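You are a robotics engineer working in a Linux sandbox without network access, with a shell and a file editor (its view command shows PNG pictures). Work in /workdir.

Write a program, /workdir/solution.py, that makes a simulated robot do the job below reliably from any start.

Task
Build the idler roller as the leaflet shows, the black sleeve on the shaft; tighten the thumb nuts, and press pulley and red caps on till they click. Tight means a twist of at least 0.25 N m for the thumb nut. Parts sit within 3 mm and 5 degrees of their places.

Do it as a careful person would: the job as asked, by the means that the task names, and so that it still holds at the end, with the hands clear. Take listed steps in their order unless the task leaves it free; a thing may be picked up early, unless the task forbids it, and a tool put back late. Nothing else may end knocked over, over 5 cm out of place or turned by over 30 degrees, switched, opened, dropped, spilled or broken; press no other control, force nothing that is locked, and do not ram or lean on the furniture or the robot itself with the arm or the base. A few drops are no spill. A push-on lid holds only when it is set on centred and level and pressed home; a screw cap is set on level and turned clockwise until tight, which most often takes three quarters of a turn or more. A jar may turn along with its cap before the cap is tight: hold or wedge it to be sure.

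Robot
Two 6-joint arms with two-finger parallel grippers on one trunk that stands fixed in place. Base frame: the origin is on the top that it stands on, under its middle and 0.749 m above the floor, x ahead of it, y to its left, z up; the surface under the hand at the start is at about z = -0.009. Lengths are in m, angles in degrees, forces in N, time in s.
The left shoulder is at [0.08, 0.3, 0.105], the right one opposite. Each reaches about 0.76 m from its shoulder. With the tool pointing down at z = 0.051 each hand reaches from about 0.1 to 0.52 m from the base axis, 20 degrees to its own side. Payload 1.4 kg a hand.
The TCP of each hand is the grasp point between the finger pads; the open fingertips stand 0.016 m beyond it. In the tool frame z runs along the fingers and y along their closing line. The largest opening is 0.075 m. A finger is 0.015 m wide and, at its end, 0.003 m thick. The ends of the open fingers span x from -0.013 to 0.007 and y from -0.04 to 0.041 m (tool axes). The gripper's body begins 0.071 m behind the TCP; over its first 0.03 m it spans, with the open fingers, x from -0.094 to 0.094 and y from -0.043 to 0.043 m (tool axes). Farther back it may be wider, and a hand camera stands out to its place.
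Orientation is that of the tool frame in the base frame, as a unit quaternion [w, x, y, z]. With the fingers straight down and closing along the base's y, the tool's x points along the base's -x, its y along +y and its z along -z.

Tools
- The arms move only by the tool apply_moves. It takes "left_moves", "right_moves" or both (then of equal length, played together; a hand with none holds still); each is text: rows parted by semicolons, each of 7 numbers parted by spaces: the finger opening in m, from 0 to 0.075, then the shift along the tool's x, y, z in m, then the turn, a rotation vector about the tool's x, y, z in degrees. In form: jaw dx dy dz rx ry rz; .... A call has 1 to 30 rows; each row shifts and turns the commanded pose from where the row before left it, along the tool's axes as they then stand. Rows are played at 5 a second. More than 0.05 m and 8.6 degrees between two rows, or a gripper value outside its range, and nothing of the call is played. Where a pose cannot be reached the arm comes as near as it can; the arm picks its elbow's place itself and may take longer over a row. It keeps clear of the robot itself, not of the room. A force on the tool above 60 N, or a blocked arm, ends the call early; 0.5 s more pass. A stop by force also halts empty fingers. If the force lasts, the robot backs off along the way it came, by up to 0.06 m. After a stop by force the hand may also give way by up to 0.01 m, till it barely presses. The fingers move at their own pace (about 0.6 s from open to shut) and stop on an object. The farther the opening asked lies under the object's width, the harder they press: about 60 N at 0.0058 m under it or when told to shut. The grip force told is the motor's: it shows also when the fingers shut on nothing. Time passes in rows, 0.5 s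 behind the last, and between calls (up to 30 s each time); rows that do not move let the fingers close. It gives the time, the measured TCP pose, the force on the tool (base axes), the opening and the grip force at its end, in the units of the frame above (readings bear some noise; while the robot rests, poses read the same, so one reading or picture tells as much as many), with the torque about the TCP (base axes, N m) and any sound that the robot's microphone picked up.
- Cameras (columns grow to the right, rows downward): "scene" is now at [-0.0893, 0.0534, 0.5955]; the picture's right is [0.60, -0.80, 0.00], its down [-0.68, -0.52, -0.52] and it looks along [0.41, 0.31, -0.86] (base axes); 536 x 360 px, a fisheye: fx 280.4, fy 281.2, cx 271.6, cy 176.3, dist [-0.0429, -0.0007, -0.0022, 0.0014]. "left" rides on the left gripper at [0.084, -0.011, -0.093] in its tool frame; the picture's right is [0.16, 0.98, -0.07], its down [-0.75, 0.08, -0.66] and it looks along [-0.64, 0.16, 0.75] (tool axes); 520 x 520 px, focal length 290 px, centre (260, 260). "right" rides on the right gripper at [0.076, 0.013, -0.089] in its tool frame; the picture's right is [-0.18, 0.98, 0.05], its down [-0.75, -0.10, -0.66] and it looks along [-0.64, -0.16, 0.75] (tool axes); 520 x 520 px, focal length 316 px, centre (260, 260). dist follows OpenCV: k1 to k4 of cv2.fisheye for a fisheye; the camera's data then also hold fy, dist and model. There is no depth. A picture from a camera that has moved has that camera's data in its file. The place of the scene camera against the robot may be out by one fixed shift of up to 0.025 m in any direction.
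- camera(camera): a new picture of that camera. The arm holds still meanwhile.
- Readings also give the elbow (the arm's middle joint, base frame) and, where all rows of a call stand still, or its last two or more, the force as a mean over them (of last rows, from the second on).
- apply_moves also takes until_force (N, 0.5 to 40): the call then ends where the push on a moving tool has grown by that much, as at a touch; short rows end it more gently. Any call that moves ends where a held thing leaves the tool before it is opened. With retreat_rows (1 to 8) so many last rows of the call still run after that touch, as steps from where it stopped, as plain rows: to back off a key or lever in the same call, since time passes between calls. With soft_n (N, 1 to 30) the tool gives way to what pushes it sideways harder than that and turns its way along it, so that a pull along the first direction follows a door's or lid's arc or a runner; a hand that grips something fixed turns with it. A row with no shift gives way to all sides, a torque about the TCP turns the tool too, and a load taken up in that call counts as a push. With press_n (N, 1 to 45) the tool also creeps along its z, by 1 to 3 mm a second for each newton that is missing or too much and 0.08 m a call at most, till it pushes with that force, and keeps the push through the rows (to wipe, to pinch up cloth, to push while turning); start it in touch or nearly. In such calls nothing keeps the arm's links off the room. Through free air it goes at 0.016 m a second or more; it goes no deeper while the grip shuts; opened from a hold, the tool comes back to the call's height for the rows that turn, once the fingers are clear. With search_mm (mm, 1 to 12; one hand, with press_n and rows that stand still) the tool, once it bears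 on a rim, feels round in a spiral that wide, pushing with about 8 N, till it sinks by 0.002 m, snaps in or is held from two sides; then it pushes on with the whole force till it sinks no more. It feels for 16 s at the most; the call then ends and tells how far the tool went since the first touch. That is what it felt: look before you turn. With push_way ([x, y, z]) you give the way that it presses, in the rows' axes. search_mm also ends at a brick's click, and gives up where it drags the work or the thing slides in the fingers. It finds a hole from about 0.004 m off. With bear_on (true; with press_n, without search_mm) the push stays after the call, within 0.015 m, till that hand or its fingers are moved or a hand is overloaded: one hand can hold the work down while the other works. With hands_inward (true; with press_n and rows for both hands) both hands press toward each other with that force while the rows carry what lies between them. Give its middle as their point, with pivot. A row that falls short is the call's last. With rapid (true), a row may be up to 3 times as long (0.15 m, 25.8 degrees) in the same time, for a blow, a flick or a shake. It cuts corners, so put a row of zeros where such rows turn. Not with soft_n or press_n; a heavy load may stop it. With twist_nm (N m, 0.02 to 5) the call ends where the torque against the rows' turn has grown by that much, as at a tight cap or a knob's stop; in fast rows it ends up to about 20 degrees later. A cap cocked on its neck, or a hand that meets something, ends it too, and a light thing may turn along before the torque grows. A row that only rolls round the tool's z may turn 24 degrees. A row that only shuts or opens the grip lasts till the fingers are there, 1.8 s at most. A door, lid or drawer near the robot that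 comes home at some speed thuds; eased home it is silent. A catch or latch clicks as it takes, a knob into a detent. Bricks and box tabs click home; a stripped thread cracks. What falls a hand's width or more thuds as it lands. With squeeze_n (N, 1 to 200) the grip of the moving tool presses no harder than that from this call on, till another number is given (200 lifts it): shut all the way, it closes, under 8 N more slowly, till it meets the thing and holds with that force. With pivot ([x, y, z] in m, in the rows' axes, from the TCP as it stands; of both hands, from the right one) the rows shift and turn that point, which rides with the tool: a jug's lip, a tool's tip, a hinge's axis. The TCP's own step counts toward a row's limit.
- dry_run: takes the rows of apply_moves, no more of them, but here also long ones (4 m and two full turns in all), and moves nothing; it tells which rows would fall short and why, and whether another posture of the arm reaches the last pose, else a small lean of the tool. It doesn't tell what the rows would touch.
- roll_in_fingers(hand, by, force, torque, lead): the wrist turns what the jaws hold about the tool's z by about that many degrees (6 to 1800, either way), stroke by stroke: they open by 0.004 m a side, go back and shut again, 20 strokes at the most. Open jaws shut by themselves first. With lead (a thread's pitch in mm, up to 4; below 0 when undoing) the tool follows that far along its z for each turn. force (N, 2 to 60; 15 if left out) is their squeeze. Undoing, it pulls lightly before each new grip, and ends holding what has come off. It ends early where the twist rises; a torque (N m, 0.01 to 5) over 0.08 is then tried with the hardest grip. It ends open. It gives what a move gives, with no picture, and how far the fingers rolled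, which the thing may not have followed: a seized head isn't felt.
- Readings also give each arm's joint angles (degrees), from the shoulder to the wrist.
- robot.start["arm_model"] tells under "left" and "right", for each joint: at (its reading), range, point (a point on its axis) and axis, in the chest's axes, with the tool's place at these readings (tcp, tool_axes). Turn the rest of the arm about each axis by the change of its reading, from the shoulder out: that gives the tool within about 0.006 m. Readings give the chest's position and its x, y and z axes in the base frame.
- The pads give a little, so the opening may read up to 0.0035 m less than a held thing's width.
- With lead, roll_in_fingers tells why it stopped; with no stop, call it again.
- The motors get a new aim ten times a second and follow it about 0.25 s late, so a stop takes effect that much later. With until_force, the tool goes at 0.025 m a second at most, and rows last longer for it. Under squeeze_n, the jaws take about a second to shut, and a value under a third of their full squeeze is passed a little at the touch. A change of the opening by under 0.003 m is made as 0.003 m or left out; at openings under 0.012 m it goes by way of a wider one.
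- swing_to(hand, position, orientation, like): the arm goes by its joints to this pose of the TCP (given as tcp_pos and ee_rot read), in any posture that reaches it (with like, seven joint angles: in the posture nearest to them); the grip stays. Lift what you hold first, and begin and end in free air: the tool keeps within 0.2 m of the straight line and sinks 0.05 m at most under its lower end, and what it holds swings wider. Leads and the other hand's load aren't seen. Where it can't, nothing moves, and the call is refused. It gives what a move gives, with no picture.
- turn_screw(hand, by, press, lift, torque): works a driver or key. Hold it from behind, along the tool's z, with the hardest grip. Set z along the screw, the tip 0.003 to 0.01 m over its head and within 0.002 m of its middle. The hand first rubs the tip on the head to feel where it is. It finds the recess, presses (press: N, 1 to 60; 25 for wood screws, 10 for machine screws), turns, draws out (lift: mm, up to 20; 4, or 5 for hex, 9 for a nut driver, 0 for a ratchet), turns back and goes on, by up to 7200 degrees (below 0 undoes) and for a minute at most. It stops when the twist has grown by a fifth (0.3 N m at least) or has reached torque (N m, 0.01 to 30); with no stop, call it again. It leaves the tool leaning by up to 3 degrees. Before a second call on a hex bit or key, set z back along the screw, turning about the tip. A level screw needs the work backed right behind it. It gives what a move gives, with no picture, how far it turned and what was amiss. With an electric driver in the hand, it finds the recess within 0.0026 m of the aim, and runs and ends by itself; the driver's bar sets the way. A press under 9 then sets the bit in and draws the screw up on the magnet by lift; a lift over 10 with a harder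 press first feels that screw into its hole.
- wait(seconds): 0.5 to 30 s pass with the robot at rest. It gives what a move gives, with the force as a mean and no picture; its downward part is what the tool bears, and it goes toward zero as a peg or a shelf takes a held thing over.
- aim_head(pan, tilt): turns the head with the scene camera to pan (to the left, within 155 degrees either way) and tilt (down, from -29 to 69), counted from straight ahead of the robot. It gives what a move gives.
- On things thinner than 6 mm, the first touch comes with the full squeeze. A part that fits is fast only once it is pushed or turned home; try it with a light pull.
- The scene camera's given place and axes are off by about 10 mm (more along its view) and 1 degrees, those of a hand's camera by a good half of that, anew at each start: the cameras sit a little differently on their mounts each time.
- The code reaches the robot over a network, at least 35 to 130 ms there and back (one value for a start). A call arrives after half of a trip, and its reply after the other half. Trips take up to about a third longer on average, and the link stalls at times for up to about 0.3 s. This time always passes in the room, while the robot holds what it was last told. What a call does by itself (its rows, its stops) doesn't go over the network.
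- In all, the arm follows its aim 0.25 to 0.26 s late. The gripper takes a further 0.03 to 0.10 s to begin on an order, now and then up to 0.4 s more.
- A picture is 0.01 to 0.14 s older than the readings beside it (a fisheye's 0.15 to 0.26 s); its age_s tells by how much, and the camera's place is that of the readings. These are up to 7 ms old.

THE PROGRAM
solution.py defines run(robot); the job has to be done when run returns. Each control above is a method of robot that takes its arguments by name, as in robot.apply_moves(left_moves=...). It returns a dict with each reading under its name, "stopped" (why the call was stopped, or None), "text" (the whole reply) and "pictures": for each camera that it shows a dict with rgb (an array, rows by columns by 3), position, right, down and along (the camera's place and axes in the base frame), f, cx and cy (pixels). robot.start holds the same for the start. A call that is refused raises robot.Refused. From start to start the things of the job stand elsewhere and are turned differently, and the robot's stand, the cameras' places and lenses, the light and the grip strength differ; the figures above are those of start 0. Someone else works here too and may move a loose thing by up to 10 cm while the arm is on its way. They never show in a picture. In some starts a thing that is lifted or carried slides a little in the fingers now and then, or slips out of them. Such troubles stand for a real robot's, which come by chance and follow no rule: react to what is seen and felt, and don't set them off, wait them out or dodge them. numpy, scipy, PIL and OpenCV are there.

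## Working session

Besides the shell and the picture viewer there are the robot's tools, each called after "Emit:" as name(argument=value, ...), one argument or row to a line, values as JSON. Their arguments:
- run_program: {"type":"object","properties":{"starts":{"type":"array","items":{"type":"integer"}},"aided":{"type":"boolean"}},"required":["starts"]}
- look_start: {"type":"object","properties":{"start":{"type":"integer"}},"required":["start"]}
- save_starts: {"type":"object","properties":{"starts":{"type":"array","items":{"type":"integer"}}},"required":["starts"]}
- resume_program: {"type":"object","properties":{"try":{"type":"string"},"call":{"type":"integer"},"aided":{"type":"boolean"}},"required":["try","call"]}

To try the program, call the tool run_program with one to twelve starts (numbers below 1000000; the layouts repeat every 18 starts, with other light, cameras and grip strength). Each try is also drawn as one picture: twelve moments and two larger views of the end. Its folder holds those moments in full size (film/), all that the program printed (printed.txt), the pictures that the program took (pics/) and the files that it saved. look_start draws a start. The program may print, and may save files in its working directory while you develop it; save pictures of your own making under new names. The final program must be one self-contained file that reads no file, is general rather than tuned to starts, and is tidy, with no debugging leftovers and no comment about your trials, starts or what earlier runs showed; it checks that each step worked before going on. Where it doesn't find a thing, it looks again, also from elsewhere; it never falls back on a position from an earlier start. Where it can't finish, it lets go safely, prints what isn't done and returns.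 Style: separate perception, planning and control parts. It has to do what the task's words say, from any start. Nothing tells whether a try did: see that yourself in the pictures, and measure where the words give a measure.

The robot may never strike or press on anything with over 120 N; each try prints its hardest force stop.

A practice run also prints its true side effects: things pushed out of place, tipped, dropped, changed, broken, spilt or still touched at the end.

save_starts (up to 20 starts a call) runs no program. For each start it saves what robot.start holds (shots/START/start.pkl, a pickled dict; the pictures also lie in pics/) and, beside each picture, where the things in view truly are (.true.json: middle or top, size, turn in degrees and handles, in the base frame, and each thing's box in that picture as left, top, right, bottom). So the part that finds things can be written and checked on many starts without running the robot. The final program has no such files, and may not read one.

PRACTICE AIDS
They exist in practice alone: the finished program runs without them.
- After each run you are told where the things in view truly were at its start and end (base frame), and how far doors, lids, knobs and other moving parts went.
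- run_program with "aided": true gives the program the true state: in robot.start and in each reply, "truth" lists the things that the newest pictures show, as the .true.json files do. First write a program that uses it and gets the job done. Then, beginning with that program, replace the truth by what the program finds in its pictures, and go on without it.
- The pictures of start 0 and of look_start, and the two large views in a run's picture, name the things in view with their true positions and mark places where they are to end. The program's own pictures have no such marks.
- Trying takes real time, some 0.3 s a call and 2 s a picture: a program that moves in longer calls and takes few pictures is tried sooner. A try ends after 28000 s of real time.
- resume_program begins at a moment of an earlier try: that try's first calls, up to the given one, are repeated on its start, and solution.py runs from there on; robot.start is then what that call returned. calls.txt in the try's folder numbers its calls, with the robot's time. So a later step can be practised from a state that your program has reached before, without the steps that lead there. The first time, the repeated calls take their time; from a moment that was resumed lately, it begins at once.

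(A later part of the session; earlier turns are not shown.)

```bash
cd /workdir; cat src/e_*.py
```

```text
# ======================================================================================
# Perception: what is believed about the arms and the things
# ======================================================================================

LINK_MASSES = ((1, (0, 0, 130), 1.2), (2, (120, 0, 55), 0.9), (3, (20, 0, -65), 0.85), (5, (0, 0, -80), 0.8))
USUAL_TORQUES = np.array([0, 8, 5.5, 0, 0, 0])
SAG = np.array([0, 0.06, 0.11, 0.42, 0.94, 0])     # degrees for each N m that the readings miss
STIFFNESS = np.radians([72, 80, 72, 14, 10, 10])    # N m for each degree that a joint is off its aim


def weight_torques(side, joints):
    frames, torques = link_frames(side, joints), np.zeros(6)
    for link, point, mass in LINK_MASSES:
        rise = np.degrees(jacobian(side, joints, apply(frames[link], point))[2, :link + 1])
        torques[:link + 1] -= rise * mass * 9.81e-3
    return torques


@dataclass(eq=False)
class Thing:
    kind: Kind
    pose: np.ndarray
    place: np.ndarray | None = None     # on the bed, once it is built in
    support: float = 0.0                # of its last fit

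    @property
    def middle(self):
        return apply(self.pose, self.kind.shape.middle)

    @property
    def solid(self):
        return self.kind.shape, self.pose


class Belief:
    """A Kalman filter over the arms' errors, the kit's size, the table's height and the things' poses."""

    WOBBLE = 0.12   # error of a joint that changes as the joint turns

    def __init__(self):
        self.covariance, self.slots, self.values, self.things = np.zeros((0, 0)), {}, {}, []
        for side in SIDES:
            self.add((side, "offsets"), np.zeros(6), spread((2.5, 2, 2), (2.5, 2.5, 3)))
            self.add((side, "wobble"), np.zeros(6), spread(self.WOBBLE, self.WOBBLE))
            self.add((side, "base"), pose(arm_base(side), rot(Y * -1.2)), spread(4, (0.2, 0.4, 0.1)))
            self.add((side, "hand"), np.eye(4), spread(1.2, 0.4))
        self.add("scale", np.array([0.975]), [[0.035**2]])
        self.add("table", np.array([-5.0]), [[6.0**2]])
        self.resize()
        self.bed = Thing(BED, np.eye(4))

    @property
    def scale(self):
        return self.values["scale"][0]

    @property
    def table(self):
        return self.values["table"][0]

    def all(self, kind):
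        return [thing for thing in self.things if thing.kind is kind]

    def loose(self, kinds=PARTS):
        return [thing for thing in self.things if thing.kind in kinds and thing.place is None]

    def resize(self):
        for kind in (BED, *PARTS):
            kind.resize(self.scale)

    def add(self, key, value, covariance):
        size = len(self.covariance)
        self.slots[key], self.values[key] = slice(size, size + len(covariance)), value
        self.covariance = block_diag(self.covariance, covariance)

    def joint_errors(self, side, joints):
        return (self.values[side, "offsets"] + self.values[side, "wobble"]
                + SAG * (weight_torques(side, joints) - USUAL_TORQUES))

    def stand(self, side):
        return self.values[side, "base"] @ pose(-arm_base(side))

    def tool(self, side, joints):
        """Where the hand truly is at these joint readings."""
        return self.stand(side) @ forward(side, joints + self.joint_errors(side, joints)) @ self.values[side, "hand"]

    def rough_joints(self, side, tools):
        nominal = inv(self.stand(side)) @ tools @ inv(self.values[side, "hand"])
        return inverse(side, nominal) - self.values[side, "offsets"]

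    def joints(self, side, tool):
        """The joint readings at which the hand truly is at this pose."""
        rough = self.rough_joints(side, tool)
        if np.isnan(rough).any():
            raise Trouble("a pose is out of reach")
        return rough + self.values[side, "offsets"] - self.joint_errors(side, rough)

    def levers(self, side, joints, point):
        """The joints' torques (N m) for each newton of a force at this point of the hand."""
        stand = self.stand(side)
        slopes = jacobian(side, joints + self.joint_errors(side, joints), apply(inv(stand), point))
        return np.degrees(stand[:3, :3] @ slopes[:3]) / 1000

    def arm_moved(self, side, travel):
        slot, kept = self.slots[side, "wobble"], np.exp(-travel / 10)
        self.values[side, "wobble"] *= kept
        self.covariance[slot] *= kept[:, None]
        self.covariance[:, slot] *= kept
        self.covariance[slot, slot] += np.diag(self.WOBBLE**2 * (1 - kept**2))

    def put(self, thing, frame, doubt=spread(40, 20)):
        """Forgets where the thing was."""
        if thing not in self.slots:
            self.add(thing, None, doubt)
        if thing not in self.things:
            self.things.append(thing)
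        thing.pose, thing.place, slot = frame, None, self.slots[thing]
        self.covariance[slot] = self.covariance[:, slot] = 0
        self.covariance[slot, slot] = doubt

    def shake(self, thing, shift, yaw):
        """The thing may have slid over the table by about this much."""
        slot = self.slots[thing]
        self.covariance[slot, slot] += spread((shift, shift, 0), (0, 0, yaw))

    def mount(self, thing, place):
        """From now on the thing goes with the bed."""
        thing.pose, thing.place = self.bed.pose @ place, place

    def matrix(self, slopes):
        result = np.zeros((len(next(iter(slopes.values()))), len(self.covariance)))
        for key, slope in slopes.items():
            result[:, self.slots[key]] = slope
        return result

    def doubt(self, slopes):
        return slopes @ self.covariance @ slopes.T

    def learn(self, slopes, before, change, after=0):
        """A quantity with these slopes and the covariance before is now changed, with the one after."""
        gain = self.covariance @ slopes.T @ np.linalg.inv(before)
        self.covariance -= gain @ (before - after) @ gain.T
        self.covariance = (self.covariance + self.covariance.T) / 2
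        step = gain @ change
        for key, slot in self.slots.items():
            if isinstance(key, Thing):
                key.pose = key.kind.nearest(moved(key.pose, step[slot]), key.pose)
            elif self.values[key].ndim == 2:
                self.values[key] = moved(self.values[key], step[slot])
            else:
                self.values[key] = self.values[key] + step[slot]
        for thing in self.things:
            if thing.place is not None:
                self.mount(thing, thing.place)
        if abs(self.scale - BED.shape.scale) > 0.0004:
            self.resize()

    def constrain(self, slopes, change, noise):
        slopes = self.matrix(slopes)
        self.learn(slopes, self.doubt(slopes) + noise, change)

    def lay(self, thing, resting, height_doubt, tilt_doubt):
        """The thing has the height over the table and the tilt of this resting pose."""
        self.constrain({thing: np.eye(6)[2:5], "table": [[-1], [0], [0]]}, difference(resting, thing.pose)[2:5],
                       block_diag(height_doubt**2, tilt_doubt[3:5, 3:5]))

    def tie(self, thing, place, doubt):
        """The thing is about at this place on the bed."""
        self.put(thing, self.bed.pose @ place)
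        self.constrain({thing: np.eye(6), self.bed: -lever(thing.pose, self.bed.pose)}, np.zeros(6), doubt)

    def hand_slopes(self, side, joints, frame):
        """How the place of a pose, as reckoned through this arm, depends on the arm's errors."""
        tool, by_joints = self.tool(side, joints), jacobian(side, joints + self.values[side, "offsets"], frame[:3, 3])
        return {(side, "offsets"): -by_joints, (side, "wobble"): -by_joints,
                (side, "base"): -lever(frame, self.values[side, "base"]),
                (side, "hand"): -lever(frame, tool) @ np.kron(np.eye(2), tool[:3, :3])}

    def sight(self, side, joints, eye, thing):
        """Slopes and covariance of the pose at which a hand camera should see the thing."""
        ray = np.r_[thing.pose[:3, 3] - eye, 0, 0, 0][:, None]
        slopes = self.matrix({**self.hand_slopes(side, joints, thing.pose), thing: np.eye(6),
                              "scale": -ray / self.scale})
        return slopes, self.doubt(slopes) + ray @ ray.T * thing.kind.size_doubt**2 + spread(0.15, 12 / thing.kind.shape.radius)


class Eyes:
    """Takes pictures with the hand cameras and keeps the belief up to date."""

    def __init__(self, robot, belief):
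        self.robot, self.belief, self.mounts, self.whites = robot, belief, {}, {}

    def shot(self, camera):
        return self.robot.camera(camera=camera)["pictures"][camera]

    def finger_picture(self, arm):
        """A picture with the stated camera pose in the tool frame."""
        data = self.shot(arm.side)
        mount = inv(forward(arm.side, arm.motors)) @ camera_frame(data)
        return Picture(data["rgb"], data["f"], (data["cx"], data["cy"]), mount)

    def picture(self, arm):
        picture = self.finger_picture(arm)
        picture.white = self.whites[arm.side]
        self.locate(picture, arm)
        return picture

    def locate(self, picture, arm):
        tool = arm.tool
        picture.camera = tool @ self.mounts[arm.side]
        picture.blockers = [(hand_shape(arm.side, round(arm.width)), tool)]
        for thing, grip in arm.held.items():
            thing.pose = tool @ grip.pose

    def in_front_of(self, picture, thing):
        """The other things that may hide a part of this one."""
        def cone(other):
            return np.degrees(np.arcsin(min(1, other.kind.shape.radius / norm(other.middle - picture.eye))))

        return [other.solid for other in self.belief.things if other is not thing
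                and angle(other.middle - picture.eye, thing.middle - picture.eye) < cone(other) + cone(thing)]

    def match(self, picture, thing, doubt, starts=(), leniency=LIKELY):
        """The thing's fit in the picture, if it is seen about where it is believed to be."""
        def surprise(fit):
            change = difference(fit.pose, thing.pose)
            return change @ np.linalg.solve(doubt, change)

        blockers = self.in_front_of(picture, thing)
        across = np.cross(np.eye(3), unit(thing.middle - picture.eye))
        reach = min(45, 1.5 + 2.5 * np.sqrt(np.trace(across @ doubt[:3, :3] @ across.T)))
        fits = [refine(picture, thing.kind.shape, start, thing.pose, doubt, blockers) for start in starts]
        fit = max(fits or [track(picture, thing.kind, thing.pose, doubt, reach, blockers)],
                  key=lambda fit: fit.support - 0.004 * surprise(fit))
        return fit if surprise(fit) < 60 and plausible(picture, thing.kind, fit, blockers, leniency) else None

    def follow(self, picture, arm, thing, *starts, leniency=LIKELY):
        """Whether a thing that is not in the hand is seen; if so, the belief learns from it."""
        slopes, doubt = self.belief.sight(arm.side, arm.joints, picture.eye, thing)
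        fit = self.match(picture, thing, doubt, starts, leniency)
        if fit:
            thing.support = fit.support
            self.belief.learn(slopes, doubt, difference(fit.pose, thing.pose), fit.covariance)
            self.locate(picture, arm)
        return fit

    def better_pose(self, picture, thing, fit):
        """Another pose of a loose thing, if one matches the picture clearly better than this fit does."""
        def merit(frame, support):
            # The gleams on a shell's back are easily taken for the edges of its hollow.
            return support - 0.14 * (kind is SHELL and frame[2, 1] < -0.5)

        kind, starts, doubt = thing.kind, [thing.pose], spread(4, (2, 2, 8))
        if kind is SHAFT:
            starts = [each @ pose(Z * slid) for each in (thing.pose, kind.reversed(thing.pose)) for slid in (0, 14, -14)]
        if kind is SHELL and abs(thing.pose[2, 2]) < 0.7:
            hollow_up = turned(thing.pose, swing(thing.pose[:3, 1], Z * np.sign(thing.pose[2, 1])), thing.middle)
            hollow_up = hollow_up if hollow_up[2, 1] < 0 else kind.reversed(hollow_up)
            starts = [kind.reversed(hollow_up)] + [turned(hollow_up, hollow_up[:3, 2] * roll, thing.middle) for roll in range(-24, 25, 12)]
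        blockers = self.in_front_of(picture, thing)
        rivals = [track(picture, kind, start, doubt + spread(0, (0, 0, 8 * (merit(start, 0) < 0)), start), 8, blockers) for start in starts]
        best = max(rivals, key=lambda rival: merit(rival.pose, rival.support))
        better = not fit or merit(best.pose, best.support) > merit(fit.pose, fit.support) + 0.07
        return best.pose if better and best.shown > 0.6 and plausible(picture, kind, best, blockers) else None

    def follow_held(self, picture, arm, thing):
        """Whether a held thing is seen; if so, its pose in the fingers is corrected."""
        tool = arm.tool
        axes = np.kron(np.eye(2), tool[:3, :3])
        doubt = axes @ arm.held[thing].covariance @ axes.T
        fit = self.match(picture, thing, doubt + spread(0.1, 0.2, tool), leniency=EXPECTED)
        sliding = doubt + spread((3, 0.3, 3), (1, 8, 1), tool)
        slid = self.match(picture, thing, sliding)
        if slid and (not fit or slid.support > fit.support + 0.03):
            fit = slid
        if not fit or fit.support < 0.72:
            blockers = self.in_front_of(picture, thing)
            swung = max((track(picture, thing.kind, turned(thing.pose, tool[:3, 1] * tilt, thing.middle), sliding, 8, blockers)
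                         for tilt in range(-36, 37, 12)), key=lambda each: each.support)
            if swung.support > (fit.support if fit else 0) + 0.08 and plausible(picture, thing.kind, swung, blockers):
                fit = swung
        if fit:
            arm.held[thing] = Fit(inv(tool) @ fit.pose, axes.T @ fit.covariance @ axes)
            self.locate(picture, arm)
        return fit
```

```bash
cd /workdir; cat src/f_*.py
```

```text
# ======================================================================================
# Planning
# ======================================================================================

BODY_BALLS = np.array([(-84, y, -84, 28) for y in (-33, 0, 33)]
                      + [(x, y, -84, 28) for x in (-56, -28, -4) for y in (-33, 33)]
                      + [(x, y, -95, 24) for x in (15, 45, 78) for y in (-14, 14)]
                      + [(-44, 0, -128, 40), (-44, 0, -166, 44)], float)
# The robot refuses to bring these balls, on the hand as it is read, to the feet of its arms.
GUARD_BALLS = np.array([(x, y * sign, z, radius) for sign in (1, -1)
                        for x, y, z, radius in ((-2, 35, 4, 64), (-5, 43, -51, 71), (-57, 38, -50, 73))], float)
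ARM_FEET = np.array([(61, y, 48) for y in (-369, -231, 231, 369)], float)
POLE_RADIUS, ARMS_APART, BODY_MARGIN, LOOK_HEIGHT = 60.0, 20.0, 6.0, 45.0
WIDE_OPEN, GAP_TO_TAKE, GAP_TO_LEAVE, GAP_TO_PUSH = 75.0, 11.0, 8.0, 4.0
LIGHT_PUSH, HARDEST_PUSH = 10, 51
EASY_TILT = 33.0  # of a hand that is down at the table
RESERVE = 4.0   # of reach and room, kept for a part that comes to sit a little off in the fingers
STOPOVER_COST, MOST_STOPOVERS = 4.0, 2
PARKED = np.array([0, -10, 22, -12, 0, 0.0])


@functools.lru_cache(maxsize=None)
def hand_balls(opening):
    """Centres and radii of balls that stand for the hand; those on the fingers are mere points."""
    heights = TIP - np.r_[0:30:2.5, 30:79:8]
    finger = np.array([[np.interp(z, rail[::-1, 2], rail[::-1, k]) for k in range(3)] + [0]
                       for rail in [*FINGER_RAILS, *(FINGER_RAILS[:2] + FINGER_RAILS[:1:-1]) / 2] for z in heights])
    finger[:, 1] += opening / 2
    return np.vstack([finger, finger * [1, -1, 1, 1], BODY_BALLS])


def arm_balls(side, joints):
    shoulder, elbow, wrist = (frame[:3, 3] for frame in link_frames(side, joints)[1:4])
    links = ((wrist, elbow), (elbow, shoulder), (shoulder, arm_base(side) * [1, 1, 0]))
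    return np.array([[*(a + (b - a) * share), 45] for a, b in links for share in (0, 0.2, 0.4, 0.6, 0.8)])


def joint_margin(joints):
    return np.nan_to_num(np.minimum(joints - JOINT_LOW, JOINT_HIGH - joints).min(-1), nan=-90)


def joint_path(waypoints, pace=1.0):
    """Joint angles in steps of about a row, from the first waypoint (left out) through the others."""
    path = []
    for a, b in zip(waypoints, waypoints[1:]):
        count = max(1, int(np.ceil(norm((b - a) / [4.5, 5, 6, 7, 7, 7]) / pace)))
        path += [a + (b - a) * k / count for k in range(1, count + 1)]
    return path


def eased(kind, frames, grasp, lean):
    """A part's resting poses, each leaning by up to so much where that lets the hand stand more upright."""
    result = []
    for frame in frames:
        along = (frame @ grasp)[:3, 2]
        frame = turned(frame, unit(np.cross(along, -Z)) * np.clip(angle(along, -Z) - EASY_TILT, 0, lean), apply(frame, kind.shape.middle))
        result.append(shifted(frame, -Z * (frame[2, 3] + (kind.shape.points @ frame[2, :3]).min())))
    return np.array(result)


@dataclass
class Errand:
    """A part is to be held at these poses in turn; the wish rates the hand's poses at the last one."""

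    stations: list
    sides: tuple = tuple(SIDES)
    wish: Callable = lambda tools: 0


@dataclass
class Leg:
    """Which hand takes which thing how, and where it lays it down if it cannot run the errand itself."""

    thing: Thing
    side: str
    grasp: np.ndarray
    width: float
    stopover: Errand | None


class Planner:
    """Chooses hand poses and ways that keep clear of everything known."""

    def __init__(self, belief, arms):
        self.belief, self.arms = belief, arms
        self.furniture = []     # (shape, pose over the table) of what never moves
        self.parkings = {}
        self.goals = []         # (side, hand pose) of the routes in this attempt
        self.mishaps = []       # (side, hand pose, awkwardness) of those in attempts that failed

    def conclude(self, worked):
        """Ends an attempt. If it failed, the next one is to use other hand poses, above all for the last ones."""
        blamed = [(side, tool, 1 + 5 * 0.5**age) for age, (side, tool) in enumerate(reversed(self.goals))]
        self.goals, self.mishaps = [], [] if worked else self.mishaps + blamed

    def furnish(self, furniture):
        self.furniture = furniture
        self.parkings = {side: self.parking(side) for side in SIDES}

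    def fixed_solids(self):
        return [(shape, shifted(frame, Z * self.belief.table)) for shape, frame in self.furniture]

    def room(self, balls, ignored=()):
        """The distance of each ball from all that stands on the table, where that is small."""
        points, radii = balls[..., :3], balls[..., 3]
        distance = norm(points[..., :2]) - POLE_RADIUS
        for shape, frame in [thing.solid for thing in self.belief.things if thing not in ignored] + self.fixed_solids():
            local = apply(inv(frame), points)
            near = norm(local - np.clip(local, shape.low, shape.high)) < radii + 30
            if near.any():
                distance[near] = np.minimum(distance[near], shape.distance(local[near]))
        return distance - radii

    def placed(self, side, joints, balls):
        """Balls that ride on the hand, followed by those of the arm, in the base frame."""
        return np.vstack([np.c_[apply(self.belief.tool(side, joints), balls[:, :3]), balls[:, 3]],
                          arm_balls(side, joints + self.belief.values[side, "offsets"])])

    def clearance(self, side, joints, opening, held={}, ignored=(), others=None):
        """Least distance from anything else, for each of a list of joint angles and the opening at each.

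        The other arm counts where it stands, or else at each of the joint angles in others.
        """
        loads = [apply(grip.pose, thing.kind.shape.points) for thing, grip in held.items()]
        loads = [np.pad(points[::len(points) // 50 + 1], ((0, 0), (0, 1))) for points in loads]
        balls = np.array([self.placed(side, each, np.vstack([hand_balls(round(width)), *loads]))[:-7]
                          for each, width in zip(joints, np.broadcast_to(opening, len(joints)))])
        distance = np.minimum(self.room(balls, [*held, *ignored]) - BODY_MARGIN * (balls[..., 3] > 0),
                              balls[..., 2] - balls[..., 3] - self.belief.table)
        other = self.arms[OPPOSITE[side]]
        hand = np.vstack([hand_balls(round(other.width))[:-len(BODY_BALLS):5] + [0, 0, 0, 6], BODY_BALLS])
        for each in [other.joints] if others is None else others:
            theirs = self.placed(other.side, each, hand)
            apart = (cdist(balls[..., :3].reshape(-1, 3), theirs[:, :3]) - theirs[:, 3]).min(1)
            distance = np.minimum(distance, apart.reshape(distance.shape) - balls[..., 3] - ARMS_APART)
        guarded = [cdist(ARM_FEET, apply(forward(side, each), GUARD_BALLS[:, :3])) - GUARD_BALLS[:, 3] for each in joints]
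        return np.minimum(distance.min(1), np.min(guarded, (1, 2)))

    def strain(self, side, tools, reserve=RESERVE):
        """How awkward each hand pose is for the arm; infinite where it cannot be reached."""
        joints = self.belief.rough_joints(side, tools)
        margin = joint_margin(joints)
        body = tools[..., :3, :3] @ BODY_BALLS[:, :3].T + tools[..., :3, 3:]
        from_base = np.linalg.norm(body[..., :2, :] - arm_base(side)[:2, None], axis=-2).min(-1)
        strain = ((np.maximum(12 - margin, 0) / 5)**2 + (np.maximum(170 - from_base, 0) / 25)**2
                  + (np.maximum(-45 - joints[..., 2], 0) / 8)**2 + (joints[..., 5] / 200)**2
                  + 6 * (1 + tools[..., 2, 2]))
        above = (body[..., 2, :] - BODY_BALLS[:, 3]).min(-1) - self.belief.table
        spare = np.min([margin, (from_base - 105) / 3, (joints[..., 2] + 70) / 2.5, above + 2], 0)
        return np.where(spare > reserve, strain, np.inf)

    def misgivings(self, side, tools):
        """How awkward hand poses count for being like those of attempts that failed."""
        def unlikeness(tool):
            return (norm(tools[:, :3, 3] - tool[:3, 3]) / 40)**2 + 3 * np.sum((tools - tool)[:, :3, :3]**2, (1, 2))

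        return sum(cost * np.exp(-unlikeness(tool)) for whose, tool, cost in self.mishaps if whose == side)

    def choose(self, side, ways, opening, ignored=(), extra=0, others=(), tries=60, reserve=RESERVE):
        """The cost and index of the best of some ways, each a row of hand poses.

        The other arm counts at each of the joint angles in others, or else as parked.
        """
        ways, others, best = np.array(ways), others or [self.parkings[OPPOSITE[side]]], (np.inf, None)
        strains = self.strain(side, ways, reserve)
        costs = (strains.mean(1) + strains.max(1)) / 2 + self.misgivings(side, ways[:, 0]) + extra
        for index in np.argsort(costs)[:tries]:
            if costs[index] >= best[0]:
                break
            joints = [self.belief.joints(side, tool) for tool in ways[index]]
            clearance = self.clearance(side, joints, opening, ignored=ignored, others=others).min()
            if clearance > reserve - 5:
                best = min(best, (costs[index] + max(4 - clearance, 0)**2 / 4, index), key=lambda each: each[0])
        return best

    def reach(self, side, thing, errand, grasp, width, gap_at_end, reserve):
        """The cost of an errand by this grasp, and the best of the turns that leave the thing looking the same."""
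        if side not in errand.sides:
            return np.inf, None
        turns = np.array(thing.kind.symmetries)
        ways = np.array(errand.stations) @ turns[:, None] @ grasp
        openings = [width] * (len(errand.stations) - 1) + [width + gap_at_end]
        cost, index = self.choose(side, ways, openings, [thing], errand.wish(ways[:, -1]), tries=16, reserve=reserve)
        return cost, None if index is None else turns[index]

    def stopovers(self, kind, holds):
        """Where a part can lie on the free table between the arms.

        Returns the poses, the strain of taking it from there by each hold, and for each
        hold the pose in which to let it go and the strain of that.
        """
        def least_strain(side, frames, grasp, width):
            balls, tools = hand_balls(round(width + GAP_TO_TAKE)), frames @ grasp
            clear = (tools[:, 2, :3] @ balls[:, :3].T + tools[:, 2, 3:] - balls[:, 3]).min(1) > 0
            strains = np.full((len(floors), len(frames)), np.inf)
            strains[:, clear] = self.strain(side, floors[:, None] @ tools[clear])
            return floors @ frames[strains.argmin(1)], strains.min(1) + 5 * (rank >= kind.usual)

        spots = np.array([(x, y, self.belief.table) for x in range(120, 481, 30) for y in range(-150, 151, 30)])
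        room = self.room(np.c_[spots + Z * 5, np.full(len(spots), kind.shape.radius + 20)])
        remote = norm((spots[:, :2] - [200, 0]) * [0.4, 1]) - 4 * np.minimum(room, 25) + 1000 * (room < 0)
        floors = np.array([pose(spot, rot(Z * yaw)) for spot in spots[np.argsort(remote)[:12]] for yaw in range(0, 360, 20)])
        rows = []
        for rank, (rest, lean) in enumerate(zip(kind.rests, kind.leans)):
            lying = kind.lying(rest, 0, np.zeros(3)) @ np.array(kind.symmetries)
            _, taking = zip(*(least_strain(side, lying, grasp, width) for side, grasp, width in holds))
            leaning, leaving = zip(*(least_strain(side, eased(kind, lying, grasp, lean), grasp, width) for side, grasp, width in holds))
            rows.append((floors @ lying[0], *(np.stack(columns, 1) for columns in (taking, leaning, leaving))))
        return [np.concatenate(column) for column in zip(*rows)]

    def first_leg(self, things, errand, stopover_cost, reserve=RESERVE):
        """How the cheapest way, if there is any, begins to run an errand with one of these like things."""
        kind = things[0].kind
        holds = [(side, grasp, width) for side in SIDES for grasp, width in zip(kind.grasps, kind.widths)]
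        awkward = np.tile(kind.awkward, len(SIDES))

        def holding(thing, frame, hold):
            side, grasp, width = holds[hold]
            frame = shifted(frame, Z * max(0, self.belief.table - apply(frame, kind.shape.points)[:, 2].min()))
            return self.reach(side, thing, Errand(way_in(frame, Z * LOOK_HEIGHT)), grasp, width, GAP_TO_TAKE, reserve)

        ending = awkward + [self.reach(side, things[0], errand, grasp, width, GAP_TO_LEAVE, reserve)[0] for side, grasp, width in holds]
        starting = np.array([[holding(thing, thing.pose, hold)[0] for hold in range(len(holds))] for thing in things])
        lying, taking, leaning, leaving = self.stopovers(kind, holds)
        for _ in range(300):
            to_go = ending
            for _ in range(MOST_STOPOVERS):
                onward = taking + to_go
                through = awkward + leaving + stopover_cost + onward.min(1, keepdims=True)
                to_go = np.minimum(ending, through.min(0))
            which, hold = np.unravel_index(np.argmin(starting + to_go), starting.shape)
            if not np.isfinite(starting[which, hold] + to_go[hold]):
                break
            thing, stop, direct = things[which], through[:, hold].argmin(), ending[hold] <= to_go[hold]
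            if not direct and holding(thing, leaning[stop, hold], hold)[1] is None:
                leaving[stop, hold] = np.inf
            elif not direct and holding(thing, lying[stop], onward[stop].argmin())[1] is None:
                taking[stop, onward[stop].argmin()] = np.inf
            else:
                thing.pose = thing.pose @ holding(thing, thing.pose, hold)[1]
                return Leg(thing, *holds[hold], None if direct else Errand(way_in(leaning[stop, hold], Z * 25)))
        return self.first_leg(things, errand, stopover_cost, 1) if reserve > 1 else None

    def view(self, side, mount, point, distance, yaw=0, pitch=15):
        """A hand pose whose camera sees the point in front of the fingers; yaw is from the arm's own."""
        outward = bearing(point - arm_base(side))
        tools, extra = [], []
        for tilt, spin, ahead, share in itertools.product(range(0, 61, 5), range(-100, 101, 20), (22, 30), (1, 0.85, 1.2)):
            seen = mount[:3, 3] + rot(Y * -ahead) @ Z * distance * share
            tools.append(pose(point, rot(Z * outward) @ rot(Y * -tilt) @ rot(Z * spin) @ DOWN) @ pose(-seen))
            extra.append(((tilt - pitch) / 15)**2 + ((spin - yaw) / 30)**2 + (ahead > 22) + (share != 1))
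        low = np.array(tools)[:, 2, 3] < point[2] + 0.25 * distance
        _, index = self.choose(side, [way_in(tool, Z * -20) for tool in tools], WIDE_OPEN, extra=np.where(low, np.inf, extra))
        return None if index is None else tools[index]

    def pushing(self, side, point, way, force, opening, others, run_up):
        """A hand pose whose fingertips come to stand just before a face at this point, and can push it along a way."""
        corners = np.array([(x, y * (opening / 2 + 1), TIP) for x in (-5, 7) for y in (-1, 1)])
        tools = []
        for rise, yaw in itertools.product(range(15, 90, 5), range(0, 360, 10)):
            along = heading(bearing(way) + yaw) * np.cos(np.radians(rise)) - Z * np.sin(np.radians(rise))
            if angle(along, way) > (35 if way[2] < -0.5 else 70):
                continue
            for roll in range(0, 360, 180 if opening else 20):
                closing = rot(along * roll) @ unit(np.cross(way, along))
                axes = np.array([np.cross(closing, along), closing, along]).T
                ahead = corners @ axes.T @ way
                foremost = axes @ np.average(corners, 0, np.exp(ahead / 2))
                tools.append(pose(point - foremost - way * (ahead.max() - foremost @ way + GAP_TO_PUSH), axes))
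        tools = np.array(tools)
        tools, extra = tools[np.isfinite(self.strain(side, tools))], []
        for tool, joints in zip(tools, self.belief.rough_joints(side, tools)):
            torques = force * way @ self.belief.levers(side, joints, point)
            give = torques / STIFFNESS
            extra.append(4 * np.radians(give) @ torques - 6 * tool[2, 2] if joint_margin(joints + give) > 2 else np.inf)
        ways = [[shifted(tool, Z * 5 - (20 + run_up) * way), shifted(tool, -(8 + run_up) * way), tool] for tool in tools]
        index = self.choose(side, ways, opening, extra=np.array(extra), others=others, tries=1000)[1] if ways else None
        return None if index is None else tools[index]

    def stroke(self, side, frames, grasp, opening, ignored):
        """The longest row of turns, clockwise, through which a hand can spin a thing at each of these poses."""
        spins = bearing(frames[0][:3, 3] - arm_base(side)) - bearing(-(frames[0] @ grasp)[:3, 0]) + np.arange(112, -113, -8)
        turns = np.array([turn(Z * spin) for spin in spins])
        able = [self.choose(side, [way], opening, ignored, -self.misgivings(side, way[:1]))[0] < 14
                for way in np.array(frames) @ turns[:, None] @ grasp]
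        rows = [list(row) for can, row in itertools.groupby(range(len(spins)), lambda index: able[index]) if can]
        return turns[max(rows, key=len, default=[])]

    def parking(self, side):
        """Joint angles at which the arm stands folded, as far out of the other's way as it can freely swing."""
        sweep = [PARKED + [SIDES[side] * yaw, 0, 0, 0, 0, 0] for yaw in range(0, 61, 10)]
        free = np.minimum.accumulate(np.minimum(self.clearance(side, sweep, WIDE_OPEN, others=()), 25))
        return sweep[np.flatnonzero(free == free[0])[-1]]

    def route(self, arm, goal, margin=20.0):
        """A joint path to the goal angles."""
        start, opening = arm.joints, max(arm.width, arm.opening)
        self.goals.append((arm.side, self.belief.tool(arm.side, goal)))
        at_start, at_goal = self.clearance(arm.side, [start, goal], opening, arm.held)
        if at_goal < -5 or joint_margin(goal) < 0:
            raise NoWay(f"the {arm.side} arm has no room where it should go")

        def shortfall(vias):
            path = joint_path([start, *vias, goal], 0.4)
            gone = np.cumsum(norm(np.diff([forward(arm.side, each)[:3, 3] for each in [start, *path]], axis=0)))
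            wanted = np.minimum(np.minimum(at_start - 2 + 0.1 * gone, at_goal - 2 + 0.1 * (gone[-1] - gone)), margin)
            return np.max(wanted - self.clearance(arm.side, path, opening, arm.held))

        def ways():
            yield []
            for lift in (4, 8, 13, 20, 30):
                yield [each - [0, lift, 0, 0, 0, 0] for each in (start, goal)]
            random = np.random.default_rng(0)
            for _ in range(40):
                a, b = (each - [0, random.uniform(0, 20), random.uniform(-3, 8), 0, 0, 0] for each in (start, goal))
                drawn_in = random.uniform(0, 1) * np.array([0, 1, 1, 1, 1, 0])
                yield [a, a + (PARKED - a) * drawn_in, b + (PARKED - b) * drawn_in, b]

        tried = []
        for vias in ways():
            tried.append((shortfall(vias), vias))
            if tried[-1][0] <= 0:
                break
        worst, vias = min(tried, key=lambda each: each[0])
        if worst > 10:
            raise NoWay(f"no free way for the {arm.side} arm")
        return joint_path([start, *vias, goal])
```

```bash
cd /workdir; cat src/g_*.py src/h_*.py
```

```text
# ======================================================================================
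# Control
# ======================================================================================

READING_SIGNS = {"left": (-1, 1, 1, 1, 1, 1), "right": (1, 1, 1, 1, -1, -1)}
FRICTION = np.array([0.38, 0.25, 0.95, 0.75, 0.8, 0.8])
BACKLASH = np.array([0.2, 0.04, 0.01, 0.05, 0.14, 0.15])
SHOULDER = np.eye(6)[1]
BUCKLING_FORCE = 70.0                                       # at which the wrist would give way sideways
SCATTER = np.array([0.13, 0.19, 0.22, 0.19, 0.13, 0.19])   # of where a joint comes to rest


class Arm:
    """One arm, steered joint by joint: each aim leads its joint by what friction holds it back."""

    def __init__(self, link, side, belief):
        self.link, self.side, self.belief = link, side, belief
        self.held = {}                  # thing -> its fit in the tool frame
        self.slack = np.zeros(6)        # where each joint stands in its backlash, from -1 to 1
        self.friction = FRICTION
        self.bias = np.zeros(6)         # what a joint trails more going forward, and less going back
        self.motors = self.motor_angles(link.robot.start)
        self.read(link.robot.start)
        self.aim, self.opening = self.motors, WIDE_OPEN

    @property
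    def joints(self):
        return self.motors - BACKLASH * self.slack

    @property
    def tool(self):
        return self.belief.tool(self.side, self.joints)

    def trail(self, joints, way):
        return self.friction + way * self.bias + weight_torques(self.side, joints) * [0, 0.11, 0, 0, 0, 0]

    def motor_angles(self, reply):
        """The joint readings, made finer with the tool's reading."""
        angles = np.array(reply[f"{self.side}_joint angles"])[[0, 1, 3, 4, 5, 6]]
        angles = (angles - [0, 0, 90, 90, 90, 0]) * READING_SIGNS[self.side]
        told = pose(np.array(reply[f"{self.side}_tcp_pos"]) * 1000,
                    Rotation.from_quat(np.roll(reply[f"{self.side}_ee_rot"], -1)).as_matrix())
        slopes = jacobian(self.side, angles, told[:3, 3])
        weighted = slopes.T @ np.linalg.inv(spread(0.1, 0.06))
        return angles + np.linalg.solve(weighted @ slopes + np.eye(6) / 0.03**2,
                                        weighted @ difference(told, forward(self.side, angles)))

    def read(self, reply, path=()):
        """Takes in the readings after a move along about this path."""
        motors = self.motor_angles(reply)
        steps = np.diff([self.joints, *(path if len(path) > 1 else [self.joints])], axis=0)
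        shares = (abs(steps) + 1e-6) / (abs(steps) + 1e-6).sum(0)
        steps = steps + (motors - self.motors - steps.sum(0)) * shares
        for step in steps:
            self.slack = np.clip(self.slack + step / BACKLASH, -1, 1)
        self.belief.arm_moved(self.side, abs(steps).sum(0))
        self.motors = motors
        self.width = reply[f"{self.side}_gripper_width"] * 1000
        self.moment = np.array(reply[f"{self.side}_moment"])

    def renew_aim(self):
        """In free air: tells the robot the aim outright, as stops and long rows of steps leave it a little off."""
        self.aim = np.clip(self.aim, JOINT_LOW + 2, JOINT_HIGH - 2)
        tool = forward(self.side, self.aim)
        self.link.call("swing_to", {self: ()}, hand=self.side, position=(tool[:3, 3] / 1000).tolist(),
                       orientation=np.roll(Rotation.from_matrix(tool[:3, :3]).as_quat(), 1).tolist())

    def rows_to(self, aim):
        aim = np.clip(aim, JOINT_LOW, JOINT_HIGH)
        step = inv(forward(self.side, self.aim)) @ forward(self.side, aim)
        if norm(step[:3, 3]) > 48 or norm(rotvec(step)) > 8.4 or abs(aim - self.aim).max() > 15:
            return self.rows_to((self.aim + aim) / 2) + self.rows_to(aim)
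        self.aim = aim
        return [" ".join(f"{value:.6f}" for value in (self.opening / 1000, *step[:3, 3] / 1000, *rotvec(step)))]

    def aims_along(self, path):
        at, lead, aims = self.joints, self.aim - self.joints, []
        for joints in path:
            moving, way = abs(joints - at) > 0.08, np.sign(joints - at)
            lead = np.where(moving, way * (self.trail(joints, way) + BACKLASH), lead)
            at = np.where(moving, joints, at)
            aims.append(at + lead)
        return aims

    def play(self, aims, path=(), rest=2, **options):
        self.link.play({self: aims}, rest, {self: path}, **options)

    def follow(self, path, rest=2):
        self.play(self.aims_along(path), path, rest)

    def glide(self, tool, step=10.0):
        """Moves the hand on a straight line."""
        self.follow([self.belief.joints(self.side, each) for each in line(self.tool, tool, step)])

    def sink(self, depth):
        """Lowers the hand by the shoulder alone, so that the other joints add no scatter."""
        step = SHOULDER * depth / -jacobian(self.side, self.joints, self.tool[:3, 3])[2, 1]
        self.follow(joint_path([self.joints, self.joints + step], 0.1 if depth > 0 else 0.4))

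    def raised(self, frame, height):
        """The pose from which a carried pose sinks by this height to the frame."""
        shoulder = link_frames(self.side, self.joints + self.belief.values[self.side, "offsets"])[1]
        axis, pivot = shoulder[:3, 1], shoulder[:3, 3]
        return turned(frame, axis * np.degrees(height / np.cross(axis, frame[:3, 3] - pivot)[2]), pivot)

    def levers(self, carried=np.eye(4)):
        return self.belief.levers(self.side, self.joints, (self.tool @ carried)[:3, 3])

    def lead_for(self, force):
        """How far the aims have to lead the joints for the hand to give this force."""
        return force @ self.levers() / STIFFNESS

    def set_jaws(self, opening, **options):
        rows = 2 + int(abs(opening - self.width) / 25)
        self.opening = float(np.clip(opening, 0, WIDE_OPEN))
        self.play([self.aim], rest=rows, **options)

    def misfit(self, goal, tolerances, carried):
        """The error of a pose that the hand carries, and the joints' effect on it, in tolerances."""
        frame = self.tool @ carried
        weights = np.kron(np.eye(2), goal[:3, :3].T) / np.array(tolerances)[:, None]
        true_joints = self.joints + self.belief.joint_errors(self.side, self.joints)
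        return weights @ difference(goal, frame), weights @ jacobian(self.side, true_joints, frame[:3, 3])

    def settle(self, goal, tolerances, carried=np.eye(4), tries=8):
        """Nudges as few joints as will do, till the carried pose is at the goal (tolerances in its axes)."""
        for _ in range(tries):
            error, slopes = self.misfit(goal, tolerances, carried)
            if norm(error) < 1:
                return True
            self.nudge(best_nudge(error, slopes), free=True)
        return norm(self.misfit(goal, tolerances, carried)[0]) < 1

    def nudge(self, step, free=False):
        way, before = np.sign(step), self.motors
        trail, ahead = self.trail(self.joints, way), way * (self.aim - self.motors)
        lead = np.maximum(trail, (trail + 2 * ahead) / 3)
        self.play([np.where(way == 0, self.aim, self.joints + step + way * (lead + BACKLASH))])
        went = way * (self.motors - before) > 0.05
        trailing = np.clip(way * (self.aim - self.motors) - trail, -0.4, 0.4)
        if free:
            self.friction = np.clip(self.friction + 0.06 * went * trailing, 0.75 * FRICTION, 1.35 * FRICTION)
            self.bias = np.clip(self.bias + 0.2 * went * trailing * way, -0.6, 0.6)


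def best_nudge(error, slopes):
    """The joint steps that leave the least error to be expected, as each moved joint adds its scatter."""
    options = []
    for chosen in list(itertools.product((0, 1), repeat=6))[1:]:
        used = slopes * chosen
        step = np.linalg.solve(used.T @ used + 0.02 * np.eye(6), used.T @ error)
        left = error - used @ step
        options.append((left @ left + 0.02 * step @ step + 0.4 * np.sum((used * SCATTER)**2), step))
    useful = [option for option in options if norm(error - slopes @ option[1]) < max(0.8, 0.5 * norm(error))]
    return min(useful or options, key=lambda option: option[0])[1]


class Push:
    """A hand that stands in touch at a pose which it carries, and pushes as the aims lead its joints."""

    def __init__(self, arm, carried, way):
        self.arm, self.tool, self.carried, self.way = arm, arm.tool, carried, way
        self.levers = arm.levers(carried)
        self.steering = np.zeros(3)     # force that keeps the hand from drifting

    @property
    def gone(self):
        return ((self.arm.tool - self.tool) @ self.carried)[:3, 3]

    @property
    def drift(self):
        return self.gone - self.way * (self.gone @ self.way)

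    def aim(self, force, aside=0, shift=0):
        """The aim for a force along the way and another aside, with the hand shifted from where it began."""
        force = self.way * force + aside + self.steering
        joints = self.arm.belief.joints(self.arm.side, shifted(self.tool, shift))
        friction = SHOULDER * self.arm.trail(joints, 0) * np.clip(-force[2] / 2.5, -1, 1)
        return joints + force @ self.levers / STIFFNESS + friction

    def steer(self, shift, force):
        """Adds the force that shifts the hand by this much; the harder it pushes, the more easily it gives."""
        compliance = np.radians(self.levers / STIFFNESS) @ self.levers.T * 1000
        self.steering = self.steering + np.linalg.solve(compliance, shift) * (1 - force / BUCKLING_FORCE)


class Link:
    """The way to the robot: it plays the arms' aims, keeps their readings fresh and counts the clicks heard."""

    def __init__(self, robot, belief):
        self.robot, self.clicks = robot, 0
        self.arms = {side: Arm(self, side, belief) for side in SIDES}

    def call(self, name, paths, **arguments):
        """Makes a call that moves some arms along about these paths."""
        try:
            reply = getattr(self.robot, name)(**arguments)
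            problem = reply["stopped"] or ("out of reach" in reply["text"] and "a pose was out of reach")
        except self.robot.Refused as refusal:
            reply, problem = self.robot.wait(seconds=0.5), str(refusal)
        self.clicks += bool(re.search("heard:.*(snap|click)", reply["text"]))
        for arm in self.arms.values():
            arm.read(reply, () if problem else paths.get(arm, ()))
        if problem:
            for arm in paths:
                arm.aim = arm.motors
            raise Trouble(problem)

    def play(self, aims, rest=2, paths={}, **options):
        """Plays the aims of one arm or both, then rests for some rows."""
        rows = {arm: [row for aim in aims[arm] for row in arm.rows_to(aim)] for arm in aims}
        count = max(map(len, rows.values())) + rest
        for arm in rows:
            rows[arm] += arm.rows_to(arm.aim) * (count - len(rows[arm]))
        for first in range(0, count, 30):
            moves = {f"{arm.side}_moves": ";".join(rows[arm][first:first + 30]) for arm in rows}
            self.call("apply_moves", {arm: paths.get(arm, ())[first:first + 30] for arm in rows}, **moves, **options)

    def ramp(self, aims, rows=4):
        self.play({arm: np.linspace(arm.aim, aim, rows + 1)[1:] for arm, aim in aims.items()})

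    def relax(self, *arms):
        """Takes the push off hands that stand in touch."""
        self.play({arm: [arm.motors] for arm in arms}, rest=0)

    def wriggle(self, pushes, force, offsets, done):
        """Keeps pushing while the first hand feels its way from offset to offset, till something is done."""
        feeler, drag = pushes[0], 1.2
        if not done():
            self.ramp({push.arm: push.aim(force) for push in pushes})
        for offset in offsets:
            if done():
                return True
            way = unit(offset - feeler.drift)
            self.ramp({feeler.arm: feeler.aim(force, way * drag, offset)}, rows=3)
            drag = np.clip(drag + 0.2 * (offset - feeler.drift) @ way, 0.5, 4)
        return done()

    def press(self, travel, push, *backing):
        """Pushes ever harder till a click is heard or the hand slips, then eases off. A backing hand stands its ground."""
        clicks, pushes = self.clicks, (push, *backing)
        for force in range(3, HARDEST_PUSH + 1, 3):
            self.ramp({each.arm: each.aim(force, shift=each.way * 3) for each in pushes}, rows=2)
            if self.clicks > clicks or push.gone @ push.way > travel or max(norm(each.drift) for each in pushes) > 8:
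                break
            push.steer(-push.drift, force)
            for each in backing:
                each.steer(each.way * (2 + force / 15) - each.gone, force)
        self.ramp({each.arm: each.aim(0, -each.steering) for each in pushes}, rows=10)


# ======================================================================================
# The job: getting to know the bench
# ======================================================================================

BLUE_TRAY, GREY_TRAY = (SHELL, SHAFT, SLEEVE, PULLEY), (CAP, NUT, RED_CAP)
CRADLES = {SHAFT: 4.0, SLEEVE: 7.2}     # how far above its tray's floor a part lies


class Bench:
    """The two arms with their cameras, and what they have found."""

    def __init__(self, robot):
        self.robot, self.belief = robot, Belief()
        self.link, self.eyes = Link(robot, self.belief), Eyes(robot, self.belief)
        self.arms, self.bed = self.link.arms, self.belief.bed
        self.planner = Planner(self.belief, self.arms)
        self.leaflet, self.trays = None, []
        self.last_poses = {}    # kind -> where a part of it was known to be before it got lost

    def nearest_arms(self, point):
        return sorted(self.arms.values(), key=lambda arm: norm(arm_base(arm.side) - point))

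    def park(self, arm):
        goal = self.planner.parkings[arm.side]
        if abs(goal - arm.joints).max() > 5:
            arm.renew_aim()
            arm.follow(self.planner.route(arm, goal), rest=0)

    def travel(self, arm, tool, opening=None, alone=True):
        if alone:
            self.park(self.arms[OPPOSITE[arm.side]])
        arm.renew_aim()
        arm.bias = np.zeros(6)
        arm.opening = arm.opening if opening is None else opening
        arm.follow(self.planner.route(arm, self.belief.joints(arm.side, tool)))
        if np.any(abs(arm.aim - arm.joints) > arm.trail(arm.joints, 0) + 1):
            arm.renew_aim()

    def picture_of(self, point, distance, yaw, pitch=15, arms=None):
        """A picture of a point, and the arm that took it: the best placed one, if any can."""
        for arm in arms or self.nearest_arms(point):
            tool = self.planner.view(arm.side, self.eyes.mounts[arm.side], point, distance, yaw, pitch)
            if tool is not None:
                with contextlib.suppress(NoWay):
                    self.travel(arm, tool, WIDE_OPEN)
                    return self.eyes.picture(arm), arm
        return None, None

    def prepare(self):
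        self.belief.things, self.trays = [], []
        for arm in self.arms.values():
            self.calibrate_camera(arm)
            arm.follow(joint_path([arm.joints, np.r_[arm.joints[0], PARKED[1:]]]), rest=0)
        self.find_bed()
        for arm in self.nearest_arms(self.bed.middle):
            self.calibrate_arm(arm)
        for kinds, way in ((GREY_TRAY, 1), (BLUE_TRAY, -1)):
            self.last_poses.update(dict.fromkeys(kinds, self.bed.pose @ pose(X * 300 * way) @ ALONG_X))
            self.survey(kinds, tidy=True)
            self.measure_tray(kinds)
            self.survey(kinds, tidy=True)

    def calibrate_camera(self, arm):
        arm.renew_aim()
        shots = []
        for opening in (WIDE_OPEN, 15, 45):
            arm.set_jaws(opening)
            shots.append((self.eyes.finger_picture(arm), round(arm.width, 1)))
        self.eyes.mounts[arm.side], self.eyes.whites[arm.side], support = fit_mount(arm.side, shots)
        return support

    def find_bed(self):
        """Finds the bed, and the leaflet that stands behind it, with the head camera."""
        def beds_in(picture):
            return detect(picture, BED, self.belief.table, BED.rests, lambda point: norm(point[:2]) < 620,
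                          height_doubt=0.3, least_support=0.3)

        for pan in (0, 35, -35, 15, -15):
            self.robot.aim_head(pan=pan, tilt=55)
            beds = beds_in(head_picture(self.eyes.shot("scene")))
            if beds:
                break
        else:
            raise Trouble("the bed is not to be seen")
        frame = beds[0].pose
        frame = pose((*frame[:2, 3], self.belief.table), rot(Z * (bearing(frame[:, 0]) % 180 - 180)))
        self.belief.put(self.bed, frame, spread((25, 25, 40), 3))
        self.belief.lay(self.bed, frame, 0.05, spread(0, 0.02))
        self.robot.aim_head(pan=float(bearing(apply(frame, Y * 250))), tilt=45)
        _, leaflet = find_leaflet(head_picture(self.eyes.shot("scene")), frame)
        self.leaflet = inv(frame) @ leaflet
        self.furnish()

    def furnish(self):
        """Tells the planner of the leaflet, the wall behind it and the trays, which were measured from the bed."""
        half, depth, height = LEAFLET_SIZE
        card = Shape([Prism([(-depth - 5, 0), (depth, 0), (0, height + 10)], -half - 5, half + 5, ALONG_X, spacing=50)])
        wall = Shape([Box(-1500, 1500, depth, depth + 200, -100, 1000)])
        origin = shifted(self.bed.pose, Z * -self.belief.table)
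        self.planner.furnish([(shape, origin @ place) for shape, place in [(card, self.leaflet), (wall, self.leaflet), *self.trays]])

    def spot_bed(self, picture, arm):
        """Whether the bed is found in a picture, though it may be well off where it was believed to be."""
        fits = detect(picture, BED, self.belief.table, BED.rests, lambda point: norm(point - self.bed.middle) < 160, height_doubt=20)
        return any(self.eyes.follow(picture, arm, self.bed, BED.nearest(fit.pose, self.bed.pose)) for fit in fits[:1])

    def calibrate_arm(self, arm):
        """Looks at the bed from several sides, which shows how the arm's readings are off."""
        seen = False
        for distance, yaw, pitch in ((300, 0, 30), (250, 50, 15), (200, 0, 5), (250, -50, 15), (230, 0, 40)):
            picture, _ = self.picture_of(self.bed.middle, distance, yaw, pitch, [arm])
            if picture and seen:
                self.eyes.follow(picture, arm, self.bed)
            elif picture:
                seen = self.spot_bed(picture, arm)
        if not seen:
            raise Trouble(f"the {arm.side} camera does not find the bed")
        self.furnish()

    def check_bed(self):
        """Makes sure of where the bed stands."""
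        for yaw in (0, 40, -40, 80, -80):
            picture, arm = self.picture_of(self.bed.middle, 290, yaw)
            if picture and self.eyes.follow(picture, arm, self.bed):
                return
            self.belief.shake(self.bed, 30, 8)
            if picture and self.spot_bed(picture, arm):
                return
        raise Trouble("the bed is not to be seen")

    def survey(self, kinds, tidy=False):
        """Looks over the bench, outward from where they were last, till all parts of these kinds are found.

        Tidy parts lie in their trays the usual way up; others may lie anyhow.
        """
        around = self.last_poses[kinds[0]][:3, 3] * [1, 1, 0]
        spots = np.array([(x, y, self.belief.table) for x in range(40, 760, 25) for y in range(-800, 801, 25)])
        spots = spots[norm(spots - around) < 380]
        for shape, frame in self.planner.fixed_solids()[:None if tidy else 2]:
            spots = spots[shape.distance(apply(inv(frame), spots + Z * 5)) > 10]
        unseen = np.ones(len(spots))
        for attempt in range(14):
            found = [thing.middle for thing in self.belief.loose(kinds) if tidy]
            missing = [kind for kind in kinds if len(self.belief.all(kind)) < kind.count]
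            if not missing:
                return
            chance = unseen * np.exp(-norm(spots - np.mean([around, *found], 0))**2 / (2 * 100**2))
            near = cdist(spots, spots) < 85
            index = np.argmax(near @ chance)
            unseen[near[index]] *= 0.6
            picture, arm = self.picture_of(spots[index], 230, (0, 30, -30)[attempt % 3])
            if picture:
                self.take_stock(picture, arm, missing, tidy)
                unseen[picture.frames(spots, 40) & picture.shows(spots) & (norm(spots - picture.eye) < 280)] *= 0.3

    def measure_tray(self, kinds):
        def parts():
            if not self.belief.loose(kinds):
                raise Trouble("no parts are to be seen")
            return np.array([thing.middle for thing in self.belief.loose(kinds)])

        pictures = []
        for yaw in (35, -35):
            picture, arm = self.picture_of(parts().mean(0), 300, yaw)
            if picture:
                self.take_stock(picture, arm, kinds, tidy=True)
                pictures.append(picture)
        frame, size = find_tray(pictures, parts(), self.belief.table)
        self.trays.append((tray_shape(*size), inv(self.bed.pose) @ frame))
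        self.furnish()

    def take_stock(self, picture, arm, kinds, tidy=False):
        """Corrects the known things in the picture, forgets those that are gone, and adds new ones of these kinds."""
        def near(point):
            return norm(point - picture.eye) < 380

        for thing in self.belief.loose((BED, *PARTS)):
            if picture.frames(thing.middle) and near(thing.middle) and not self.review(picture, arm, thing):
                if thing is not self.bed and picture.contour(*thing.solid, self.eyes.in_front_of(picture, thing))[1] > 0.9:
                    self.forget(thing)
        floors = {kind: self.belief.table + TRAY_FLOOR + tidy * CRADLES.get(kind, 0) for kind in kinds}
        finds = [(fit, kind) for kind in kinds for fit in detect(
            picture, kind, floors[kind], kind.rests[:kind.usual if tidy else None], near, self.planner.fixed_solids()[:1])]
        for fit, kind in sorted(finds, key=lambda find: -find[0].support):
            if tidy and kind in CRADLES and picture.colour("blue")[surroundings(picture, kind.shape, fit.pose)].mean() < 0.6:
                continue
            rivals = [other for other in self.belief.things if overlap(kind, fit.pose, other.kind, other.pose, 8 * tidy)]
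            if not rivals and len(self.belief.all(kind)) == kind.count:
                rivals = [min(self.belief.all(kind), key=lambda other: (other.place is not None, other.support))]
            if all(rival in self.belief.loose() and rival.support < fit.support - 0.12 for rival in rivals):
                self.forget(*rivals)
                # The pulley's faces look alike, but only the one that faced right in the tray can go outward.
                outward = self.bed.pose[:3, 0] if tidy else self.last_poses[kind][:3, 2]
                frame = kind.reversed(fit.pose) if kind is PULLEY and fit.pose[:3, 2] @ outward < 0 else fit.pose
                if len(self.belief.all(kind)) < kind.count:
                    self.note(picture, arm, Thing(kind, frame, support=fit.support), frame, floors[kind] if tidy else None)

    def review(self, picture, arm, thing):
        """Whether a loose thing is seen, though it may lie otherwise than was believed."""
        fit = self.eyes.follow(picture, arm, thing)
        frame = None if thing is self.bed else self.eyes.better_pose(picture, thing, fit)
        if frame is not None:
            self.note(picture, arm, thing, frame)
        return bool(fit) or frame is not None

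    def note(self, picture, arm, thing, frame, floor=None):
        self.belief.put(thing, frame)
        self.lay(thing, floor)
        self.eyes.follow(picture, arm, thing, frame)

    def lay(self, thing, floor=None):
        """Tells the belief that the thing lies in one of its rests, at this height or on whatever is under it."""
        kind, axis = thing.kind, thing.pose[:3, 2]
        height_doubt, tilt_doubt = 0.6, spread(0, 0.3)
        if floor is None:
            under = np.r_[thing.middle[:2], self.belief.table + TRAY_FLOOR / 2]
            in_tray = any(shape.distance(apply(inv(frame), [under])) < 0 for shape, frame in self.planner.fixed_solids())
            floor = self.belief.table + in_tray * (TRAY_FLOOR + CRADLES.get(kind, 0) / 2)
            height_doubt += in_tray * CRADLES.get(kind, 0) / 2
        if kind is not CAP and abs(axis[2]) < 0.7:
            resting = turned(thing.pose, swing(axis, unit(axis * [1, 1, 0])))
            tilt_doubt = spread(0, (0.3, 0.3, 0.3 if kind is SHELL and thing.pose[2, 1] > 0.9 else 60), resting)
            if kind is SHELL and thing.pose[2, 1] > 0.9:
                resting = turned(resting, swing(resting[:3, 1], Z))
        else:
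            up = thing.pose[:3, np.argmax(abs(thing.pose[2, :3]))]
            resting = turned(thing.pose, swing(up, Z * np.sign(up[2])))
        resting = shifted(resting, Z * (floor - apply(resting, kind.shape.points)[:, 2].min()))
        self.belief.lay(thing, resting, height_doubt, tilt_doubt)

    def forget(self, *things):
        for thing in things:
            self.last_poses[thing.kind] = thing.pose
            self.belief.things.remove(thing)
```

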